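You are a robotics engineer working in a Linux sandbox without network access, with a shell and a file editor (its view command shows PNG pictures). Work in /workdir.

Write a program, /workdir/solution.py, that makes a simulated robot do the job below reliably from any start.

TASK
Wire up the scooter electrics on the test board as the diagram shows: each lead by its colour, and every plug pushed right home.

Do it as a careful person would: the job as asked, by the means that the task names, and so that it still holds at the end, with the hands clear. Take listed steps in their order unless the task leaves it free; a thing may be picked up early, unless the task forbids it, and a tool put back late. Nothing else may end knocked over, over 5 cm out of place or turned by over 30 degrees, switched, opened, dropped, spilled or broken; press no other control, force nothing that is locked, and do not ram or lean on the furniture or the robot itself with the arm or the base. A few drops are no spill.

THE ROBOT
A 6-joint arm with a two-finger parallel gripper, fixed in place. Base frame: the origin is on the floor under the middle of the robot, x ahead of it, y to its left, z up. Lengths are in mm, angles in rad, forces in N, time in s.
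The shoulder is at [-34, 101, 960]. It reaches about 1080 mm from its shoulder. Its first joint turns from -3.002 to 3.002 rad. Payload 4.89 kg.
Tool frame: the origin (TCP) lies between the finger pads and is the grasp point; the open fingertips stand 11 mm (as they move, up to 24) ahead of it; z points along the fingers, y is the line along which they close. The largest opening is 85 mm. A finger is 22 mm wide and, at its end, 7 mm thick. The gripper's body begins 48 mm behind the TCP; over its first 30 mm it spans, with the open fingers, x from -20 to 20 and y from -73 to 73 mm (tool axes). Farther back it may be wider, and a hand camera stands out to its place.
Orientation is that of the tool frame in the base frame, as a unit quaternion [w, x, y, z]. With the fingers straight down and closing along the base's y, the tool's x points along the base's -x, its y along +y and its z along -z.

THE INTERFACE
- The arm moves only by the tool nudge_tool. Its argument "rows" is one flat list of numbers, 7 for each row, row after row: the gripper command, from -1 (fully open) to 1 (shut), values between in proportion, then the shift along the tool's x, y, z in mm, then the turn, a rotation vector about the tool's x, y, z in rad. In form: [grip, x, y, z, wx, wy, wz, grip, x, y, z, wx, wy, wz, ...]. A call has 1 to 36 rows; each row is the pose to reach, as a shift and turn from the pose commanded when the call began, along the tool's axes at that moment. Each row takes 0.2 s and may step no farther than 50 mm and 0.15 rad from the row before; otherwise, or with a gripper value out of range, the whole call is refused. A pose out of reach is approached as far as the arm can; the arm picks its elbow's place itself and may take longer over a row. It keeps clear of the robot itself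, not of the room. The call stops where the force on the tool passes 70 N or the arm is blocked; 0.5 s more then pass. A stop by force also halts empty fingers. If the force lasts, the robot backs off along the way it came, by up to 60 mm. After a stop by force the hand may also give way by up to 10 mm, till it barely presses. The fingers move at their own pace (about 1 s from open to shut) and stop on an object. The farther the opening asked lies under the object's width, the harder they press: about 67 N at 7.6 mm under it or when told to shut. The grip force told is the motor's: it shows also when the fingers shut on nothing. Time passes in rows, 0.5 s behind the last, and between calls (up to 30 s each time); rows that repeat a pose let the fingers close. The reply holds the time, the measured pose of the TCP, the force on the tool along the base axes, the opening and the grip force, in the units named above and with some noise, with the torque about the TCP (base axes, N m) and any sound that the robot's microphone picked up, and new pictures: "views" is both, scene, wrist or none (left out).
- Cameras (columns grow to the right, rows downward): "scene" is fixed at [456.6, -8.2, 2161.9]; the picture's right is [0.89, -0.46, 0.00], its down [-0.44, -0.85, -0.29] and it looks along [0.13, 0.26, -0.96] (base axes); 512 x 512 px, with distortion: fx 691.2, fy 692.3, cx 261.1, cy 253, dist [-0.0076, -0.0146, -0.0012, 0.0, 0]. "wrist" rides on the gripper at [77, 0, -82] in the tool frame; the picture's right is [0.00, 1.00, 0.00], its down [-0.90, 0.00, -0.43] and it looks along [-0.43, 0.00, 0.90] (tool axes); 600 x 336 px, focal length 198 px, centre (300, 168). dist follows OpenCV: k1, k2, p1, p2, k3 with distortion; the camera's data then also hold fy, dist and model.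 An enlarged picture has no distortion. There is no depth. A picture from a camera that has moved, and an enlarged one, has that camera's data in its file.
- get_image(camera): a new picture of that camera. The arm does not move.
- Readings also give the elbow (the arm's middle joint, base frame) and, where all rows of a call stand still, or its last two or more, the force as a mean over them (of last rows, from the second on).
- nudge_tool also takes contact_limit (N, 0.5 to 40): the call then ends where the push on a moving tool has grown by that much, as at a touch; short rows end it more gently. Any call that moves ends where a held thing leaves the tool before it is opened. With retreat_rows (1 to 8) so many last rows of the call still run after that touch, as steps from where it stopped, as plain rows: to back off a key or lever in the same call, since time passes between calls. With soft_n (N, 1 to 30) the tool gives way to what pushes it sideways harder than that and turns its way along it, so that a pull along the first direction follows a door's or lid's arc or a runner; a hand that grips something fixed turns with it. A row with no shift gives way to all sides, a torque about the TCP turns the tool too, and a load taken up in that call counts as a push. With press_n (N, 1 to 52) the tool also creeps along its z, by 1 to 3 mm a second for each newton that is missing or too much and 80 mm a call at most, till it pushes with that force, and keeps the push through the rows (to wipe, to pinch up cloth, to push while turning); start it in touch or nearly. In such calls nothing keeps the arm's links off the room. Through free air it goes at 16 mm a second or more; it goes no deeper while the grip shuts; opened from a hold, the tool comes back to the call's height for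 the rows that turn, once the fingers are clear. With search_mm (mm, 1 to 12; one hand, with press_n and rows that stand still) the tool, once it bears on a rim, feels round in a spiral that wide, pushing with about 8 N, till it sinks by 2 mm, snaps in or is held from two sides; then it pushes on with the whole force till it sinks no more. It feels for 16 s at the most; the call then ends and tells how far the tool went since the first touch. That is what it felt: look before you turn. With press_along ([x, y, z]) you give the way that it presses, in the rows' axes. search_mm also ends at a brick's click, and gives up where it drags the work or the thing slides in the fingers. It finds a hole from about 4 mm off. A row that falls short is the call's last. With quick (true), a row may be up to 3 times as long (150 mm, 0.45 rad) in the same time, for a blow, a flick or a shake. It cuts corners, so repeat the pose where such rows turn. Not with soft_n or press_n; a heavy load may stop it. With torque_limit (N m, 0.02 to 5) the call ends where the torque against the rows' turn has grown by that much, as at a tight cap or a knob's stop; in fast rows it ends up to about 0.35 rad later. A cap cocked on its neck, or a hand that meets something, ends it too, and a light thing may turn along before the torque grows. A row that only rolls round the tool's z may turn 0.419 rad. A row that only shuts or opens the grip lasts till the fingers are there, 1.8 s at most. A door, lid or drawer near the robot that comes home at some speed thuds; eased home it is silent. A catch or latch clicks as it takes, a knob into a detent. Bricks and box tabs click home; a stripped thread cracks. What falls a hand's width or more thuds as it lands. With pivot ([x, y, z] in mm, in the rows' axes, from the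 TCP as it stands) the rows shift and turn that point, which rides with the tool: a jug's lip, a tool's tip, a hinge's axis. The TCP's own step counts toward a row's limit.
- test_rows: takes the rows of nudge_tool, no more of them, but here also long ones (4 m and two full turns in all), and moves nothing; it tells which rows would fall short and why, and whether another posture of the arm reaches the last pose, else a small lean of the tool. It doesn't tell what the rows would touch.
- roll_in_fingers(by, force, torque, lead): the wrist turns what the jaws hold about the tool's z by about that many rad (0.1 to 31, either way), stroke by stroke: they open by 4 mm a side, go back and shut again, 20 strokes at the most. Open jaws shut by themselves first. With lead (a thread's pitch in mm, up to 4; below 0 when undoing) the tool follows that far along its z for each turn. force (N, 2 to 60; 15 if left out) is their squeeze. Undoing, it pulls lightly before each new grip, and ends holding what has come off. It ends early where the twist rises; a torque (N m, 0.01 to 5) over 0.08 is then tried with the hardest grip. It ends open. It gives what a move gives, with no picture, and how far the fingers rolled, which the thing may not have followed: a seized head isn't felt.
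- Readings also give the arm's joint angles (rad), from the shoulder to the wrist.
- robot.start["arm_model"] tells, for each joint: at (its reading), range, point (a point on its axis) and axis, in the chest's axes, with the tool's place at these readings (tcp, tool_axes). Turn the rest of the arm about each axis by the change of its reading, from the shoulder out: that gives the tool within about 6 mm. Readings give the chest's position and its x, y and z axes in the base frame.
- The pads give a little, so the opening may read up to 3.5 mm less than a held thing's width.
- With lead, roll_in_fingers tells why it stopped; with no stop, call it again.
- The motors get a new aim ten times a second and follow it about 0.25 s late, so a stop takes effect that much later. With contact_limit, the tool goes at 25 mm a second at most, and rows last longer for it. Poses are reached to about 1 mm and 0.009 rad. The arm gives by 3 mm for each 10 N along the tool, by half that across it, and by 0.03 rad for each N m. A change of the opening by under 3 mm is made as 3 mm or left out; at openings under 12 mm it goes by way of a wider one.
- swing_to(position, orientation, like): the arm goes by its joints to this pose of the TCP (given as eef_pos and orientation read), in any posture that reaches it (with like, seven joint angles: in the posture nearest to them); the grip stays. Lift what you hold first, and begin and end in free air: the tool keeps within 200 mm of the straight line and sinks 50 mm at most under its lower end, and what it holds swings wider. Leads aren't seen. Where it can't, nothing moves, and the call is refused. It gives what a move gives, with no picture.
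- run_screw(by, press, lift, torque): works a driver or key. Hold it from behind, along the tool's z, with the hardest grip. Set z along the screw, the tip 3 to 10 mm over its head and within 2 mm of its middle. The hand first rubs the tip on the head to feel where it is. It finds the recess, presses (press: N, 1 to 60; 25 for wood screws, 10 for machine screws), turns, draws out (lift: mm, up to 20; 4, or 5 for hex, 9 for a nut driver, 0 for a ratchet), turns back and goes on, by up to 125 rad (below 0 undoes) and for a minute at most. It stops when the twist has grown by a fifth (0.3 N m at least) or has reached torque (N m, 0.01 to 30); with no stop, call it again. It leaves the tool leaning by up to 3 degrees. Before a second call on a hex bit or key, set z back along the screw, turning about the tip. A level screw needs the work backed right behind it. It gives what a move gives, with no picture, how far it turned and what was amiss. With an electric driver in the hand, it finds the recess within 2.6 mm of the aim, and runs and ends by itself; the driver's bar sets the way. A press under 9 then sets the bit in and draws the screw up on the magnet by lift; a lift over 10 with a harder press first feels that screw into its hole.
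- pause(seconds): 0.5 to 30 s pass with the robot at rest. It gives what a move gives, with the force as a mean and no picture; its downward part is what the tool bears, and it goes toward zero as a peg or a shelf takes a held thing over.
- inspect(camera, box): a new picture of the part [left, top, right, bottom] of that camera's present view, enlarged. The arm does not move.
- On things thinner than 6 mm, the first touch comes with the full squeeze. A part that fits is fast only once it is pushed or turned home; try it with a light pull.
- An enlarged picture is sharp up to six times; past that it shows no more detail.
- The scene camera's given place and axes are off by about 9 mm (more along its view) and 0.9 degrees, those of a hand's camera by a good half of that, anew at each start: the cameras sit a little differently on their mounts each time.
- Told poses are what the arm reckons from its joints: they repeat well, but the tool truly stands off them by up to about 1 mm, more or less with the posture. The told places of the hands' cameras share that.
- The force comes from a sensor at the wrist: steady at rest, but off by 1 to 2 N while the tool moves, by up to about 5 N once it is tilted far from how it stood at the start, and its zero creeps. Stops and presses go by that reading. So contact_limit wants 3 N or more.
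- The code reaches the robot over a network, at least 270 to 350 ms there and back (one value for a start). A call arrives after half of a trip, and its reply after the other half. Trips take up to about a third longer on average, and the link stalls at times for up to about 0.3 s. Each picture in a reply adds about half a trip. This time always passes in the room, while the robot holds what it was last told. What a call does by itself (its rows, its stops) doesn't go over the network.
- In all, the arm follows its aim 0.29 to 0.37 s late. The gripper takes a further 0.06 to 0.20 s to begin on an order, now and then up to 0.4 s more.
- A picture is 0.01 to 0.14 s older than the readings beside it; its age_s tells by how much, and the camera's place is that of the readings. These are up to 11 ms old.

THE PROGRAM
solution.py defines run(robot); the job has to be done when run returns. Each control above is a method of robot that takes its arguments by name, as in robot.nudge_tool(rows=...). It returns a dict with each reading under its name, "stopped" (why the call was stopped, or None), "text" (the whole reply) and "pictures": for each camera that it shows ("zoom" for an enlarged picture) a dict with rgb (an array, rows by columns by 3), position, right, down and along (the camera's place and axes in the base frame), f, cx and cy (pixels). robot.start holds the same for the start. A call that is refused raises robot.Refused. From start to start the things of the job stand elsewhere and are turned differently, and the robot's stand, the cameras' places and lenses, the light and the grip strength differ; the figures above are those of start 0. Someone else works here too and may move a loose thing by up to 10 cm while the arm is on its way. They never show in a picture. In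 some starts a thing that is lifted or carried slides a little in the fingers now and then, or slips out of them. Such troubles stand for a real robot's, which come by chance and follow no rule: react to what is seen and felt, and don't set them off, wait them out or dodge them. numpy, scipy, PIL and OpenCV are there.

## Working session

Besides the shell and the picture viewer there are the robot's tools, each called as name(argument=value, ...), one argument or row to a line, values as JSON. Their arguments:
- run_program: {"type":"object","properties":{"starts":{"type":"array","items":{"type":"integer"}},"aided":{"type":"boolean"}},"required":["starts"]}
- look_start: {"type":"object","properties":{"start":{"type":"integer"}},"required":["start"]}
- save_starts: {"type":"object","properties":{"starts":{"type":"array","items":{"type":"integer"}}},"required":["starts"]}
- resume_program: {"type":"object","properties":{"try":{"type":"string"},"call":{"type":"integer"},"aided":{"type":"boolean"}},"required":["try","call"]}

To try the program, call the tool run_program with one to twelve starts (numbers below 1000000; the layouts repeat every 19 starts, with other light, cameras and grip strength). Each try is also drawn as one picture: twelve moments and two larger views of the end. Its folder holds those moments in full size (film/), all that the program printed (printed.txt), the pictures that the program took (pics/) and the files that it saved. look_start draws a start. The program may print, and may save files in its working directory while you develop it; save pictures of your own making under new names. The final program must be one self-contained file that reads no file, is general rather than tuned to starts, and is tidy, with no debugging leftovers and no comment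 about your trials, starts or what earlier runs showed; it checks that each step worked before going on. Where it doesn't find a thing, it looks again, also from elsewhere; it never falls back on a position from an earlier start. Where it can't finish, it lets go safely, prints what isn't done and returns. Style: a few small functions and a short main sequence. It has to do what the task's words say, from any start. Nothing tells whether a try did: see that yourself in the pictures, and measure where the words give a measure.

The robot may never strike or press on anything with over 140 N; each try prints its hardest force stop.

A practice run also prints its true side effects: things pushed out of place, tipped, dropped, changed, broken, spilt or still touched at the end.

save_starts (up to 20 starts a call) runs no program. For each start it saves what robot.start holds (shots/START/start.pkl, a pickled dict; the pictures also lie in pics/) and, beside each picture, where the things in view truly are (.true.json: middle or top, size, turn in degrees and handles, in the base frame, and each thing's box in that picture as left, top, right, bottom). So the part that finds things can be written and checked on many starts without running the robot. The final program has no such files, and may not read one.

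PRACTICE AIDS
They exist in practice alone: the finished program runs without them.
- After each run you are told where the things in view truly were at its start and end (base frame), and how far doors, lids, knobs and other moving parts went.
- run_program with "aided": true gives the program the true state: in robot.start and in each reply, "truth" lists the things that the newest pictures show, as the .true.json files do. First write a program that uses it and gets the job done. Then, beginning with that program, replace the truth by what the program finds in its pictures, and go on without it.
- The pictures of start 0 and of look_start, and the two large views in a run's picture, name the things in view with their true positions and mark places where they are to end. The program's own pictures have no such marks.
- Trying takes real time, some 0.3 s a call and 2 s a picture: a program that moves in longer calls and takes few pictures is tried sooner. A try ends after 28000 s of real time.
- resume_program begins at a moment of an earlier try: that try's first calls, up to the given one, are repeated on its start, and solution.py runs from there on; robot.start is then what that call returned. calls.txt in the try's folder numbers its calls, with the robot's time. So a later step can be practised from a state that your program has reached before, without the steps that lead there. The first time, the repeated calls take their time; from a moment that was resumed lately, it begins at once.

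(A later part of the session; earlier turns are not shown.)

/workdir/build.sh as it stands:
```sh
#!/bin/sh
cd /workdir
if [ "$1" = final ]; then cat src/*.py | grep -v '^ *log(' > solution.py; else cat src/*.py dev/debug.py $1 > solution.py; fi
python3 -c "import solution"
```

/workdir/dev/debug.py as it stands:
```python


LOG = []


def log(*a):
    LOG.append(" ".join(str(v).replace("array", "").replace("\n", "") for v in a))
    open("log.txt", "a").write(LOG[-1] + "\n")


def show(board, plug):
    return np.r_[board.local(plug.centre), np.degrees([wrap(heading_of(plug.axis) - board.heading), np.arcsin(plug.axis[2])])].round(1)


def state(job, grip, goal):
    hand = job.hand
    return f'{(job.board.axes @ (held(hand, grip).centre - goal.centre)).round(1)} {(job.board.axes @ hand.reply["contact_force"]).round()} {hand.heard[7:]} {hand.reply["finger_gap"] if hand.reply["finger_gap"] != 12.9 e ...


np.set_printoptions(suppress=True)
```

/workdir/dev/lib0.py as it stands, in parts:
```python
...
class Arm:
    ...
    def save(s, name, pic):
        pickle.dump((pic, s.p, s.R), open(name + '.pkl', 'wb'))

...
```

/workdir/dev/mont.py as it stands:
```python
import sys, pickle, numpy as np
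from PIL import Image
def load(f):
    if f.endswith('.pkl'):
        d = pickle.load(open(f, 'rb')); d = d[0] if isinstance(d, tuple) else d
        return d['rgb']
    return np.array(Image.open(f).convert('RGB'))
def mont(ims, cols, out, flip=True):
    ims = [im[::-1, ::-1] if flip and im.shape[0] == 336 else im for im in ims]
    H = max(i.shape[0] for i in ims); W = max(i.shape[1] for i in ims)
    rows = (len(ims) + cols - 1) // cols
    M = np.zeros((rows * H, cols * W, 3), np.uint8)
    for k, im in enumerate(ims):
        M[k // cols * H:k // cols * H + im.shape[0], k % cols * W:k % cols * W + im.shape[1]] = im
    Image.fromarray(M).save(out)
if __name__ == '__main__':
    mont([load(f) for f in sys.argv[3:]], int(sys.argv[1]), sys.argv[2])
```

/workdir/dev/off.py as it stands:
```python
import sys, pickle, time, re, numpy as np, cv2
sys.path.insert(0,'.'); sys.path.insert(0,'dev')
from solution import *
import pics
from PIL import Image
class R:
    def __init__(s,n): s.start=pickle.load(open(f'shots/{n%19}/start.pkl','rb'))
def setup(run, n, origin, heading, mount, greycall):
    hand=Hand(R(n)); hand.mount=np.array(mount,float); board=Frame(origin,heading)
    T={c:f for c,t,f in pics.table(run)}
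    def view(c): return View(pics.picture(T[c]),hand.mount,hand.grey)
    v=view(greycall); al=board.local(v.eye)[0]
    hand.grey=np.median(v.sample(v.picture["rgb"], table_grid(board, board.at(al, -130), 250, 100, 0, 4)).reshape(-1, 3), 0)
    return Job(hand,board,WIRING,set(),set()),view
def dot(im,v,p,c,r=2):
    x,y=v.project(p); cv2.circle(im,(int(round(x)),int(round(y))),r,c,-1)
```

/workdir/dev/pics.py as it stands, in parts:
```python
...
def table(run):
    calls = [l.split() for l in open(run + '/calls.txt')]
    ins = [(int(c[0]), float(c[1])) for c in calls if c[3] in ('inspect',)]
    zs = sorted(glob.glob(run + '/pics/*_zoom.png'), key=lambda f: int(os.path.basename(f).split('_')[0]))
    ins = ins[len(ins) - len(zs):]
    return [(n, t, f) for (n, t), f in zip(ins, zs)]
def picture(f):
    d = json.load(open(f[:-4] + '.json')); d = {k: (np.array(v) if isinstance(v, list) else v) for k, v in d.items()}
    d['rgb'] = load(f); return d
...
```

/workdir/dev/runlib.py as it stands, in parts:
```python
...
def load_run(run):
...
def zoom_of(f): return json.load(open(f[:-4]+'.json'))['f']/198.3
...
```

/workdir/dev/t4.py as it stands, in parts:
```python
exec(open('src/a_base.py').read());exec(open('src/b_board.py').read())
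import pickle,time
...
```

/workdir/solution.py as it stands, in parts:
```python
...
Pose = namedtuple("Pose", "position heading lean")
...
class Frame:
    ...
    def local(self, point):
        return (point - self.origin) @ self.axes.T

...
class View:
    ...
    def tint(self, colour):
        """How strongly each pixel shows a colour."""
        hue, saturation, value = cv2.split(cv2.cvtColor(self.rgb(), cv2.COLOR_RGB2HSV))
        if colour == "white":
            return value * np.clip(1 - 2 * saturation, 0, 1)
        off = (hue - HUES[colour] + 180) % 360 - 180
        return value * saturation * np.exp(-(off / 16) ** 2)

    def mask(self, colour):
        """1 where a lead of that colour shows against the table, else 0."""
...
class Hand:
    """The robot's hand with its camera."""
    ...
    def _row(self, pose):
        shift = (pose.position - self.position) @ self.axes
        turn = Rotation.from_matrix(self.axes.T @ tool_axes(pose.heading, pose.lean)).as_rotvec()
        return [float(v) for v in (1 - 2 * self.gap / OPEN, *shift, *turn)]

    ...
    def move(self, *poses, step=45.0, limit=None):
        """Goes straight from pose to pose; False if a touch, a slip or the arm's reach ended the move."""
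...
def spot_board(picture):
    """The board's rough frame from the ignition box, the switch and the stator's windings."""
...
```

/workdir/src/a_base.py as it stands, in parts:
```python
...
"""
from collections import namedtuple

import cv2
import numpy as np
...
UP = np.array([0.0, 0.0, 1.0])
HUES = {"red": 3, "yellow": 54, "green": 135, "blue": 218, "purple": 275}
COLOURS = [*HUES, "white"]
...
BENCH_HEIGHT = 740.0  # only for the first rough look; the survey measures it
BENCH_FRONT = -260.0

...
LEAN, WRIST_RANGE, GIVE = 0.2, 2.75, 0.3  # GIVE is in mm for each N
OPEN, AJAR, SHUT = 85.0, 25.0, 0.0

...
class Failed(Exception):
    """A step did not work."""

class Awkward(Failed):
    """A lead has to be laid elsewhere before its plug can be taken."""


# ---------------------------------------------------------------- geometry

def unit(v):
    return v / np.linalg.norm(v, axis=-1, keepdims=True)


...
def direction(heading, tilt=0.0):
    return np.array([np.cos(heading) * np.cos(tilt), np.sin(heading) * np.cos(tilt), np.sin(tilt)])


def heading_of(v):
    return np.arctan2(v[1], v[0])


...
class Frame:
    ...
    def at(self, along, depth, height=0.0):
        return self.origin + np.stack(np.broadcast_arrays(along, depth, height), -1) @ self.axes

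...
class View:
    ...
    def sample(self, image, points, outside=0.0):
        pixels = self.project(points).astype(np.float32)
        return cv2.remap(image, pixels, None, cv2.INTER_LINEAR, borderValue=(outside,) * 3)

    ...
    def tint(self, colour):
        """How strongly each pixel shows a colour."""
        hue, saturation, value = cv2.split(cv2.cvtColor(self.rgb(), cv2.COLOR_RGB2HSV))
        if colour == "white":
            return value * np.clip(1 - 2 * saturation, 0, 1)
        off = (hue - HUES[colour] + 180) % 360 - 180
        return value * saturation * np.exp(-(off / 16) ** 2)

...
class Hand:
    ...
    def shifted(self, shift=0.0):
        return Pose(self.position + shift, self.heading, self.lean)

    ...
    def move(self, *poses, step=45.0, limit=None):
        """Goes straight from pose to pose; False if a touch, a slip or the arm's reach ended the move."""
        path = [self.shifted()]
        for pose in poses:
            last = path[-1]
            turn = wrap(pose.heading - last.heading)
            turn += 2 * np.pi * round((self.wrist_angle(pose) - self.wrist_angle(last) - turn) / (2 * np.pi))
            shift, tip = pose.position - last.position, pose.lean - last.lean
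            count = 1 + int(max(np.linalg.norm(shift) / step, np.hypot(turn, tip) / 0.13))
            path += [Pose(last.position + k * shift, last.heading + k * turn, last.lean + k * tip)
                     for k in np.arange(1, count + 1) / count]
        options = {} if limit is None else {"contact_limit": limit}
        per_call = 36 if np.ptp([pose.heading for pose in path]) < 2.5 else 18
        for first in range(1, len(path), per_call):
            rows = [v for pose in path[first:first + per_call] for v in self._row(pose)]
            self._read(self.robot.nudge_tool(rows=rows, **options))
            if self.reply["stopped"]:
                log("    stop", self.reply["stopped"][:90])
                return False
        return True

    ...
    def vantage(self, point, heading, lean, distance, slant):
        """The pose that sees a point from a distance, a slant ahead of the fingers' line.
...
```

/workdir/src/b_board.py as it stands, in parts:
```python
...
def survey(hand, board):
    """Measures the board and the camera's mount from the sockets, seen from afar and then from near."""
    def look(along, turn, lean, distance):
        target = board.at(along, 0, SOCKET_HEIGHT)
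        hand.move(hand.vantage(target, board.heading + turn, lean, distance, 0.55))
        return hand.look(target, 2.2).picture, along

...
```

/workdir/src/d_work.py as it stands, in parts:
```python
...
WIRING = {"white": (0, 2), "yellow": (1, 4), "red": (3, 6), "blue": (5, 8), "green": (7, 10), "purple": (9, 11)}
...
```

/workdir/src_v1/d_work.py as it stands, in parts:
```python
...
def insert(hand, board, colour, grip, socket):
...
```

View /workdir/tmp/m.png

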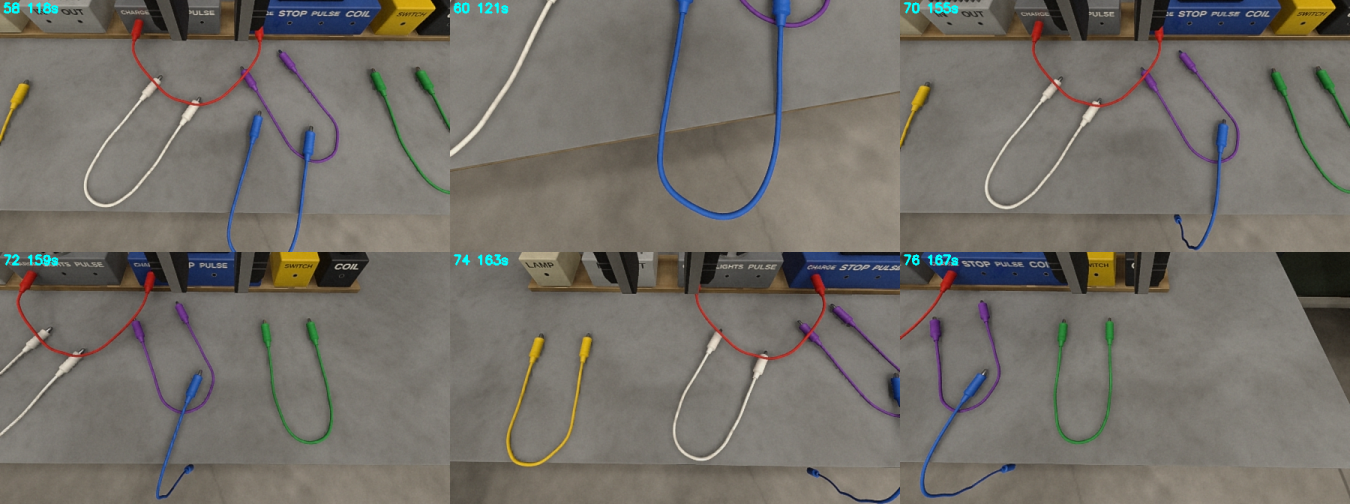

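```bash
cd /workdir && cp solution.py tmp/sol012.py && cat > tmp/probe.py <<'E'


def run(robot):
    hand = Hand(robot)
    h = 0.785 - 1.57
    print(hand.position, hand.heading)
    hand.move(Pose(np.array([300., 420, 950]), h, 0))
    hand.move(Pose(np.array([180., 350, 790]), h, 0))
    print(hand.reply["text"])
    hand.move(Pose(np.array([134., 308, 800]), h, 0))
    print(hand.reply["text"])
    hand.move(Pose(np.array([134., 308, 883]), h, 0))
    print(hand.reply["text"])
    hand.move(Pose(np.array([134., 308, 910]), h, 0))
    print(hand.reply["text"], hand.reply["stopped"], list(hand.reply))
    hand.move(Pose(np.array([100., 280, 980]), h, 0))
    print(hand.reply["text"], hand.reply["stopped"])
    for p in ([134, 308, 910], [160, 340, 910], [180, 360, 910], [200, 300, 910], [250, 250, 910], [350, 100, 910], [400, 50, 760]):
        for hh in (0.785 - 1.57, 0.785, 0.785 + 1.57):
            try:
                r = robot.test_rows(rows=hand._row(Pose(np.array(p, float), hh, 0)))
                print(p, round(hh, 2), r["text"][:200].replace("\n", " "))
            except robot.Refused as e:
                print("ref", e)
    hand.move(Pose(np.array([300., 420, 980]), 0.785, 0))
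    print(hand.reply["text"], hand.reply["stopped"])
E
./build.sh tmp/probe.py; cd dev; python3 - <<'E'
import os; os.chdir('..')
import sys; sys.path.insert(0,'dev')
from runlib import *
job,view,T,txt=load_run('runs/012_start10'); b=job.board
v=view(208); print(v.grey)
t=v.tint('white'); m=v.mask('white')
print(v.picture['rgb'][::-1,::-1][228:240,515].tolist()); print(t[::-1,::-1][226:242,515].round(2))
print(t[::-1,::-1][170,455:475].round(2))
g=lambda a:np.repeat((np.clip(a,0,1)*255).astype(np.uint8)[::-1,::-1,None],3,2)
Image.fromarray(np.hstack([g((t-0.8)/0.6),g(m)])).save('tmp/m.png')
E
```

```text
[222. 201. 182.]
[[228, 209, 188], [221, 199, 181], [221, 201, 180], [234, 219, 203], [255, 251, 243], [255, 254, 248], [255, 253, 243], [255, 246, 228], [234, 218, 195], [229, 212, 189], [235, 218, 197], [236, 216, 195]]
[1.05 1.04 1.01 0.98 0.98 0.99 1.15 1.15 1.15 1.15 1.02 1.01 1.03 1.05
 1.05 1.06]
[0.99 0.96 0.96 0.91 0.8  0.76 0.99 1.15 1.15 1.15 0.96 0.99 0.98 1.
 0.99 1.   1.06 1.06 1.08 1.06]
```

View /workdir/tmp/m.png

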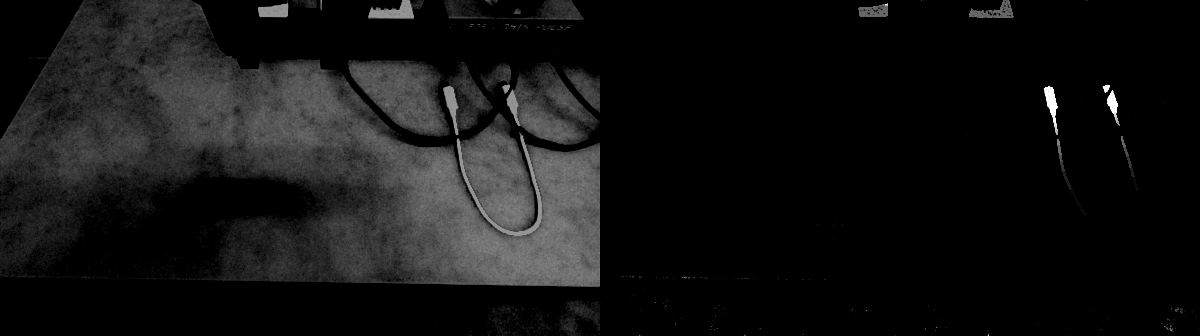

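run_program(
  starts=[10],
)

```text
start 10: the program ran to its end; ended at 20 s after 28 calls; force stops 0; side effects: none; picture: runs/013_start10/film.png
truly, at the start (base frame, mm): yellow lead middle [157.0, 441.0, 743.0]; yellow plug middle [176.0, 538.0, 746.0], turned -33.0 degrees; yellow plug middle [236.0, 499.0, 746.0], turned -33.0 degrees; red lead middle [284.0, 274.0, 743.0]; red plug middle [352.0, 346.0, 746.0], turned -65.0 degrees; red plug middle [382.0, 281.0, 746.0], turned -65.0 degrees; white lead middle [378.0, 305.0, 743.0]; white plug middle [423.0, 394.0, 746.0], turned -48.0 degrees; white plug middle [471.0, 340.0, 746.0], turned -48.0 degrees; purple lead middle [488.0, 187.0, 743.0]; purple plug middle [501.0, 284.0, 746.0], turned -29.0 degrees; purple plug middle [564.0, 249.0, 746.0], turned -29.0 degrees; blue lead middle [497.0, 94.0, 743.0]; blue plug middle [575.0, 153.0, 746.0], turned -74.0 degrees; blue plug middle [595.0, 84.0, 746.0], turned -74.0 degrees; green lead middle [726.0, -84.0, 743.0]
truly, at the end (base frame, mm): yellow lead middle [157.0, 441.0, 743.0]; yellow plug middle [176.0, 538.0, 746.0], turned -33.0 degrees; yellow plug middle [236.0, 499.0, 746.0], turned -33.0 degrees; red lead middle [284.0, 274.0, 743.0]; red plug middle [352.0, 346.0, 746.0], turned -65.0 degrees; red plug middle [382.0, 281.0, 746.0], turned -65.0 degrees; white lead middle [378.0, 305.0, 743.0]; white plug middle [423.0, 394.0, 746.0], turned -48.0 degrees; white plug middle [471.0, 340.0, 746.0], turned -48.0 degrees; purple lead middle [488.0, 187.0, 743.0]; purple plug middle [501.0, 284.0, 746.0], turned -29.0 degrees; purple plug middle [564.0, 249.0, 746.0], turned -29.0 degrees; blue lead middle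 [497.0, 94.0, 743.0]; blue plug middle [575.0, 153.0, 746.0], turned -74.0 degrees; blue plug middle [595.0, 84.0, 746.0], turned -74.0 degrees; green lead middle [726.0, -84.0, 743.0]
ach
[200, 300, 910] -0.79 would fall short: row 1 (row 1: the arm would meet the robot's body; short by 65.0 mm and 0.0 rad; another posture of the arm reaches the last pose)
[200, 300, 910] 0.79 would fall short: row 1 (row 1: the arm would meet the robot's body; short by 63.0 mm and 1.396 rad; another posture of the arm reaches the last pose)
[200, 300, 910] 2.35 would fall short: row 1 (row 1: the arm would meet the robot's body; short by 62.0 mm and 2.74 rad; another posture of the arm reaches the last pose)
[250, 250, 910] -0.79 would fall short: row 1 (row 1: the arm would meet the robot's body; short by 131.0 mm and 0.0 rad; another posture of the arm reaches the last pose)
[250, 250, 910] 0.79 would fall short: row 1 (row 1: the arm would meet the robot's body; short by 130.0 mm and 1.553 rad; another posture of the arm reaches the last pose)
[250, 250, 910] 2.35 would fall short: row 1 (row 1: the arm would meet the robot's body; short by 130.0 mm and 3.089 rad; another posture of the arm reaches the last pose)
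[350, 100, 910] -0.79 would fall short: row 1 (row 1: the arm would meet the robot's body; short by 301.0 mm and 0.0 rad; another posture of the arm reaches the last pose)
[350, 100, 910] 0.79 would fall short: row 1 (row 1: the arm would meet the robot's body; short by 300.0 mm and 1.571 rad; another posture of the arm reaches the last pose)
[350, 100, 910] 2.35 would fall short: row 1 (row 1: the arm would meet the robot's body; short by 300.0 mm and 3.124 rad; another posture of the arm reaches the last pose)
[400, 50, 760] -0.79 would fall short: row 1 (row 1: the arm would meet the robot's body; short by 388.0 mm and 0.0 rad; another posture of the arm reaches the last pose)
[400, 50, 760] 0.79 would fall short: row 1 (row 1: the arm would meet the robot's body; short by 388.0 mm and 1.571 rad; another posture of the arm reaches the last pose)
[400, 50, 760] 2.35 would fall short: row 1 (row 1: the arm would meet the robot's body; short by 387.0 mm and 3.107 rad; another posture of the arm reaches the last pose)
t: 19.8
eef_pos: [299.7, 420.2, 979.9]
orientation: [0.0, -0.384, 0.923, -0.001]
contact_force: [-0.3, 0.4, -0.3]
torque: [-0.05, -0.03, -0.01]
finger_gap: 85.2
gripper_force: 0.2
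joint angles: [0.773, 0.019, 0.0, 1.979, 2.0, 1.573, -0.016]
elbow: [61.1, 11.0, 1385.0]
joints allow a turn about the tool's z of: [2.967, -2.967]
chest position: [0.0, 0.0, 959.9]
chest axes: [[1.0, 0.0, 0.0], [0.0, 1.0, 0.0], [0.0, 0.0, 1.0]] None
```

```bash
cd /workdir && grep -v '^chest\|^torque\|^contact\|^finger\|^gripper\|^elbow\|^orient\|^joints allow' runs/013_start10/printed.txt | cut -c1-260 | head -34; python3 - <<'E'
import pickle,numpy as np,sys
sys.path.insert(0,'.'); 
from solution import *
for n in range(19):
    s=pickle.load(open(f'shots/{n}/start.pkl','rb')); b=spot_board(s['pictures']['scene'])
    sh=np.add(s["chest position"], s["arm_model"]["point"][0])
    print(n,b.local(sh).round(), end='; ')
E
```

```text
[ 299.6  399.9 1068.6] 0.0019999993333337336
t: 4.2
eef_pos: [180.7, 348.9, 790.8]
joint angles: [0.871, 0.15, 0.0, 2.508, 2.655, 1.576, 1.655]
t: 5.6
eef_pos: [134.6, 308.3, 799.0]
joint angles: [0.895, -0.002, 0.0, 2.648, 2.653, 1.569, 1.681]
t: 7.0
eef_pos: [132.9, 307.9, 882.5]
joint angles: [0.904, -0.288, 0.0, 2.527, 2.239, 1.574, 1.689]
t: 8.2
eef_pos: [133.9, 308.3, 884.3]
joint angles: [0.902, -0.29, 0.0, 2.522, 2.231, 1.574, 1.686]
out of reach, approached as far as the arm can: row 1 (row 1: the arm would meet the robot's body; short by 26.0 mm and 0.0 rad)
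t: 9.4
eef_pos: [133.9, 308.3, 884.2]
joint angles: [0.902, -0.29, 0.0, 2.522, 2.231, 1.574, 1.686]
out of reach, approached as far as the arm can: row 1 (row 1: the arm would meet the robot's body; short by 35.0 mm and 0.0 rad)
[134, 308, 910] -0.79 would fall short: row 1 (row 1: the arm would meet the robot's body; short by 26.0 mm and 0.0 rad; no clear posture reaches the last pose from here; it does with the tool turned by [-0.192, 0.192, 0.0
[134, 308, 910] 0.79 would fall short: row 1 (row 1: the arm would meet the robot's body; short by 25.0 mm and 1.536 rad; no clear posture reaches the last pose from here; it does with the tool turned by [-0.192, -0.192, 
[134, 308, 910] 2.35 would fall short: row 1 (row 1: the arm would meet the robot's body; short by 25.0 mm and 3.037 rad; no clear posture reaches the last pose from here; it does with the tool turned by [-0.192, -0.192, 
[160, 340, 910] -0.79 every row is in reach
[160, 340, 910] 0.79 every row is in reach
[160, 340, 910] 2.35 every row is in reach
[180, 360, 910] -0.79 every row is in reach
[180, 360, 910] 0.79 every row is in reach
[180, 360, 910] 2.35 every row is in reach
[200, 300, 910] -0.79 would fall short: row 1 (row 1: the arm would meet the robot's body; short by 65.0 mm and 0.0 rad; another posture of the arm reaches the last pose)
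[200, 300, 910] 0.79 would fall short: row 1 (row 1: the arm would meet the robot's body; short by 63.0 mm and 1.396 rad; another posture of the arm reaches the last pose)
[200, 300, 910] 2.35 would fall short: row 1 (row 1: the arm would meet the robot's body; short by 62.0 mm and 2.74 rad; another posture of the arm reaches the last pose)
[250, 250, 910] -0.79 would fall short: row 1 (row 1: the arm would meet the robot's body; short by 131.0 mm and 0.0 rad; another posture of the arm reaches the last pose)
[250, 250, 910] 0.79 would fall short: row 1 (row 1: the arm would meet the robot's body; short by 130.0 mm and 1.553 rad; another posture of the arm reaches the last pose)
[250, 250, 910] 2.35 would fall short: row 1 (row 1: the arm would meet the robot's body; short by 130.0 mm and 3.089 rad; another posture of the arm reaches the last pose)
[350, 100, 910] -0.79 would fall short: row 1 (row 1: the arm would meet the robot's body; short by 301.0 mm and 0.0 rad; another posture of the arm reaches the last pose)
0 [ 194. -750.  220.]; 1 [  62. -664.  220.]; 2 [  82. -722.  220.]; 3 [  36. -597.  220.]; 4 [ 145. -777.  220.]; 5 [  77. -679.  220.]; 6 [ 231. -706.  220.]; 7 [ 269. -687.  220.]; 8 [ 106. -742.  220.]; 9 [ 181. -817.  220.]; 10 [ 236. -597.  220.]; 11 [ 171. -665.  220.]; 12 [ 211. -688.  220.]; 13 [ 209. -797.  220.]; 14 [ 181. -643.  220.]; 15 [ 161. -661.  220.]; 16 [ 171. -695.  220.]; 17 [ 147. -751.  220.]; 18 [ 151. -752.  220.]; 
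```

```bash
cd /workdir && for n in 19 2 9 13 8; do grep '^ socket' runs/012_start$n/log.txt | tail -12 | awk '{printf "%s:%s ", $2, $NF}'; echo; done; grep '^ socket' runs/011_start6/log.txt | tail -12 | awk '{printf "%s:%s ", $2, $NF}'; echo
python3 - <<'E'
import sys; sys.path.insert(0,'dev')
import pics, json, numpy as np, cv2
from PIL import Image
ims=[]
for n in (19,2,9,13):
    T=[r for r in pics.table(f'runs/012_start{n}') if abs(json.load(open(r[2][:-4]+'.json'))['f']/198.3-4)<0.08][-12:]
    ims.append(np.hstack([pics.load(T[k][2])[::-1,::-1][20:300,210:390] for k in (0,2,5,7,8,10,11)]))
Image.fromarray(np.vstack(ims)).resize((1000,890)).save('tmp/m.png')
E
```

```text
0:1.0 1:1.0 2:1.0 3:1.0 4:1.0 5:1.0 6:1.0 7:1.0 8:1.0 9:1.0 10:0.79 11:1.0 
0:0.97 1:1.0 2:0.97 3:1.0 4:1.0 5:1.0 6:1.0 7:1.0 8:1.0 9:1.0 10:0.74 11:0.97 
0:1.0 1:1.0 2:0.97 3:1.0 4:0.97 5:1.0 6:1.0 7:1.0 8:1.0 9:1.0 10:0.79 11:1.0 
0:1.0 1:1.0 2:0.94 3:1.0 4:1.0 5:1.0 6:1.0 7:1.0 8:1.0 9:1.0 10:0.82 11:1.0 
7:1.0 9:1.0 10:0.74 0:1.0 1:1.0 2:1.0 3:1.0 4:1.0 6:1.0 7:1.0 9:1.0 10:0.76 
grep: runs/011_start6/log.txt: No such file or directory
```

View /workdir/tmp/m.png

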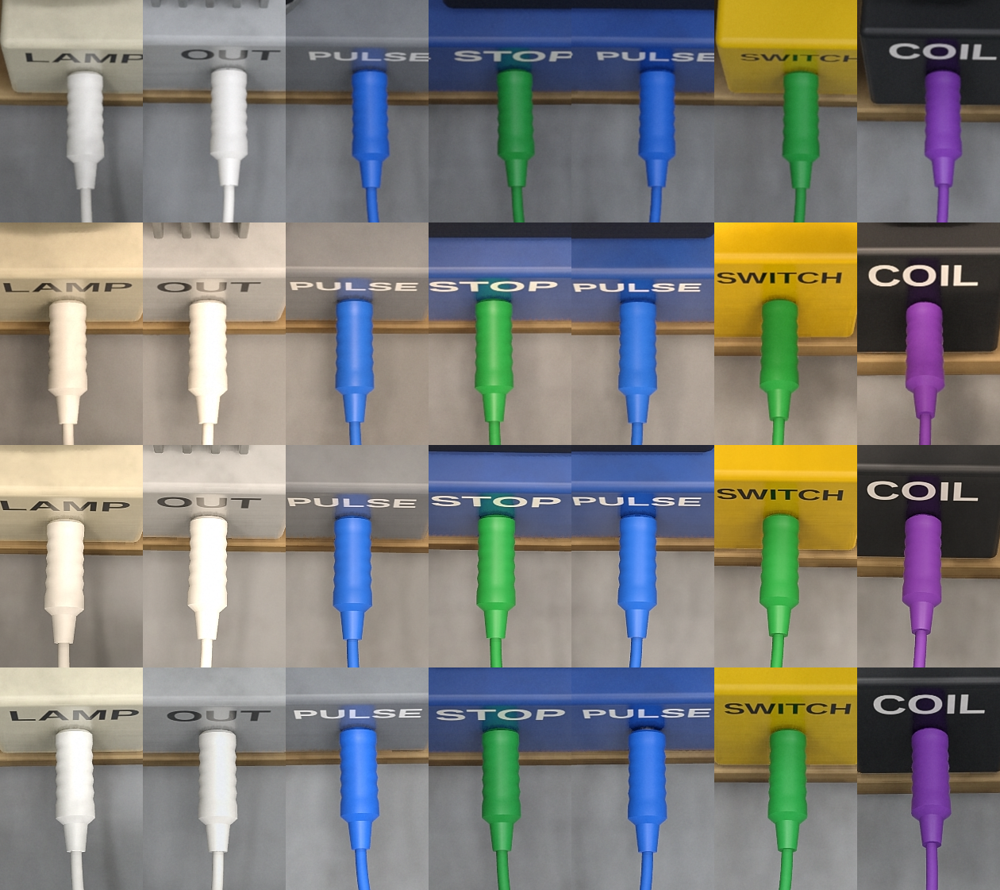

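```bash
cd /workdir && cp -r src src_v2 && python3 - <<'E'
import re
def sub(path, pairs):
    s=open(path).read()
    for a,b in pairs:
        assert s.count(a)==1,(path,a,s.count(a))
        s=s.replace(a,b)
    open(path,'w').write(s)

sub('src/a_base.py',[
('from collections import namedtuple\n','from collections import namedtuple\nfrom itertools import combinations\n'),
('''class Awkward(Failed):
    """A lead has to be laid elsewhere before its plug can be taken."""


''',''),
('OPEN, AJAR, SHUT = 85.0, 25.0, 0.0','OPEN, AJAR, NARROW, SHUT = 85.0, 25.0, 17.0, 0.0'),
('''            return value * np.clip(1 - 2 * saturation, 0, 1)
''','''            return (self.picture["rgb"] / self.grey).max(2).astype(np.float32) * np.clip(1 - 2 * saturation, 0, 1)
'''),
('''            if self.reply["stopped"]:
                log("    stop", self.reply["stopped"][:90])
''','''            if self.reply["stopped"] or "out of reach" in self.reply["text"]:
                log("    stop", (self.reply["stopped"] or self.reply["text"].splitlines()[-1])[:150])
'''),
])

s=open('src/b_board.py').read().rstrip()+'''


def find_board(hand):
    """Finds and measures the board. Where the arm may hide it, swings the arm aside and looks again."""
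    picture = hand.robot.start["pictures"]["scene"]
    first_heading = heading_of(hand.position - hand.shoulder)
    for swing in (0.6, -0.6, 0.0):
        try:
            return survey(hand, spot_board(picture))
        except Failed as trouble:
            print("Looking again:", trouble)
        rise = max(hand.shoulder[2] + 120 - hand.position[2], 0)
        headings = np.linspace(heading_of(hand.position - hand.shoulder), first_heading + swing, 5)
        hand.move(hand.shifted(rise * UP), *[Pose(hand.shoulder + 460 * direction(h, 0.26), h, 0) for h in headings])
        picture = hand.robot.get_image(camera="scene")["pictures"]["scene"]
    return survey(hand, spot_board(picture))


# ---------------------------------------------------------------- the diagram

def spot_wiring(view, board, step=1.25):
    """The two sockets of each colour, from the wires that leave a row of twelve black terminals, or None."""
    along, height = np.meshgrid(np.arange(-150, 1000, step), np.arange(450, -50, -step))
    grid = board.at(along, DIAGRAM_DEPTH, height)
    value = view.sample(view.picture["rgb"].max(2).astype(np.float32), grid) + 1
    paper = cv2.morphologyEx(value, cv2.MORPH_CLOSE, np.ones((17, 17)))
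    dark = cv2.GaussianBlur(1 - value / paper, (0, 0), 1.8)
    dots = np.argwhere((dark > 0.5) & (dark == ndimage.maximum_filter(dark, 13)))
    dots = dots[np.argsort(dots[:, 1])]
    tints = [cv2.blur(view.sample(view.tint(colour), grid), (5, 5)) for colour in HUES]
    wires = np.roll(np.argmax([*tints, np.full_like(value, 0.2)], 0), -10, axis=0)[tuple(dots.T)]
    for first, last in combinations(dots, 2):
        rise, run = unit(last - first)
        row = wires[np.abs((dots - first) @ [run, -rise]) < 2.5]
        if np.array_equal(np.bincount(row), [2] * len(COLOURS)):
            return {colour: tuple(np.flatnonzero(row == k).tolist()) for k, colour in enumerate(COLOURS)}
    return None


def read_diagram(hand, board):
    """Reads the diagram that stands behind the board, from other places if need be."""
    for along, distance in ((420, 520), (420, 450), (260, 520), (580, 520), (420, 600)):
        target = board.at(along, DIAGRAM_DEPTH, 170)
        hand.move(hand.vantage(target, board.heading, 0.7, distance, 0.25))
        wiring = spot_wiring(hand.look(target, 1.8), board)
        if wiring:
            return wiring
    raise Failed("the diagram could not be read")

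'''
open('src/b_board.py','w').write(s)
sub('src/a_base.py',[('BENCH_FRONT = -260.0','BENCH_FRONT, DIAGRAM_DEPTH = -260.0, 260.0')])
E
./build.sh && cat > dev/t10.py <<'E'
from runlib import *
for run in sys.argv[1:]:
    job,view,T,txt=load_run(run); b=job.board
    c=next(c for c,t,f in T if abs(zoom_of(f)-1.8)<0.08)
    t0=time.time(); w=spot_wiring(view(c),b); print(run,w==WIRING or w,round(time.time()-t0,2))
E
python3 dev/t10.py runs/012_*
```

```text
runs/012_start10 None 0.21
runs/012_start13 True 0.18
runs/012_start19 True 0.16
runs/012_start2 True 0.15
runs/012_start8 True 0.16
runs/012_start9 True 0.15
```

```bash
cd /workdir && cat > dev/t11.py <<'E'
from runlib import *
ims=[]
for run in sys.argv[1:]:
    job,view,T,txt=load_run(run); board=job.board
    c=next(c for c,t,f in T if abs(zoom_of(f)-1.8)<0.08); v=view(c); step=1.25
    along, height = np.meshgrid(np.arange(-150, 1000, step), np.arange(450, -50, -step))
    grid = board.at(along, DIAGRAM_DEPTH, height)
    value = v.sample(v.picture["rgb"].max(2).astype(np.float32), grid) + 1
    paper = cv2.morphologyEx(value, cv2.MORPH_CLOSE, np.ones((17, 17)))
    dark = cv2.GaussianBlur(1 - value / paper, (0, 0), 1.8)
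    dots = np.argwhere((dark > 0.4) & (dark == ndimage.maximum_filter(dark, 13)))
    tints = [cv2.blur(v.sample(v.tint(colour), grid), (5, 5)) for colour in HUES]
    W=np.roll(np.argmax([*tints, np.full_like(value, 0.2)], 0), -10, axis=0); M=np.roll(np.max(tints,0),-10,axis=0)
    im=v.sample(v.picture['rgb'],grid); im=cv2.resize(im,None,fx=2,fy=2)
    for r,cc in dots:
        cv2.circle(im,(int(2*cc),int(2*r)),2,(0,255,255),-1)
        cv2.putText(im,f'{int(dark[r,cc]*100)}',(int(2*cc)-8,int(2*r)-8),0,0.4,(255,0,255),1)
        cv2.putText(im,f'{COLOURS[W[r,cc]][0]}{int(M[r,cc]*100)}',(int(2*cc)+3,int(2*r)+24),0,0.4,(0,0,0),1)
    x=int(np.median(dots[:,1])*2); y=int(np.median(dots[:,0])*2)
    ims.append(im[max(y-90,0):max(y-90,0)+240,max(x-520,0):max(x-520,0)+1040])
Image.fromarray(np.vstack(ims)).save('tmp/m.png')
E
python3 dev/t11.py runs/012_start10 runs/012_start19 runs/012_start8 runs/012_start2
```

```text
(no output)
```

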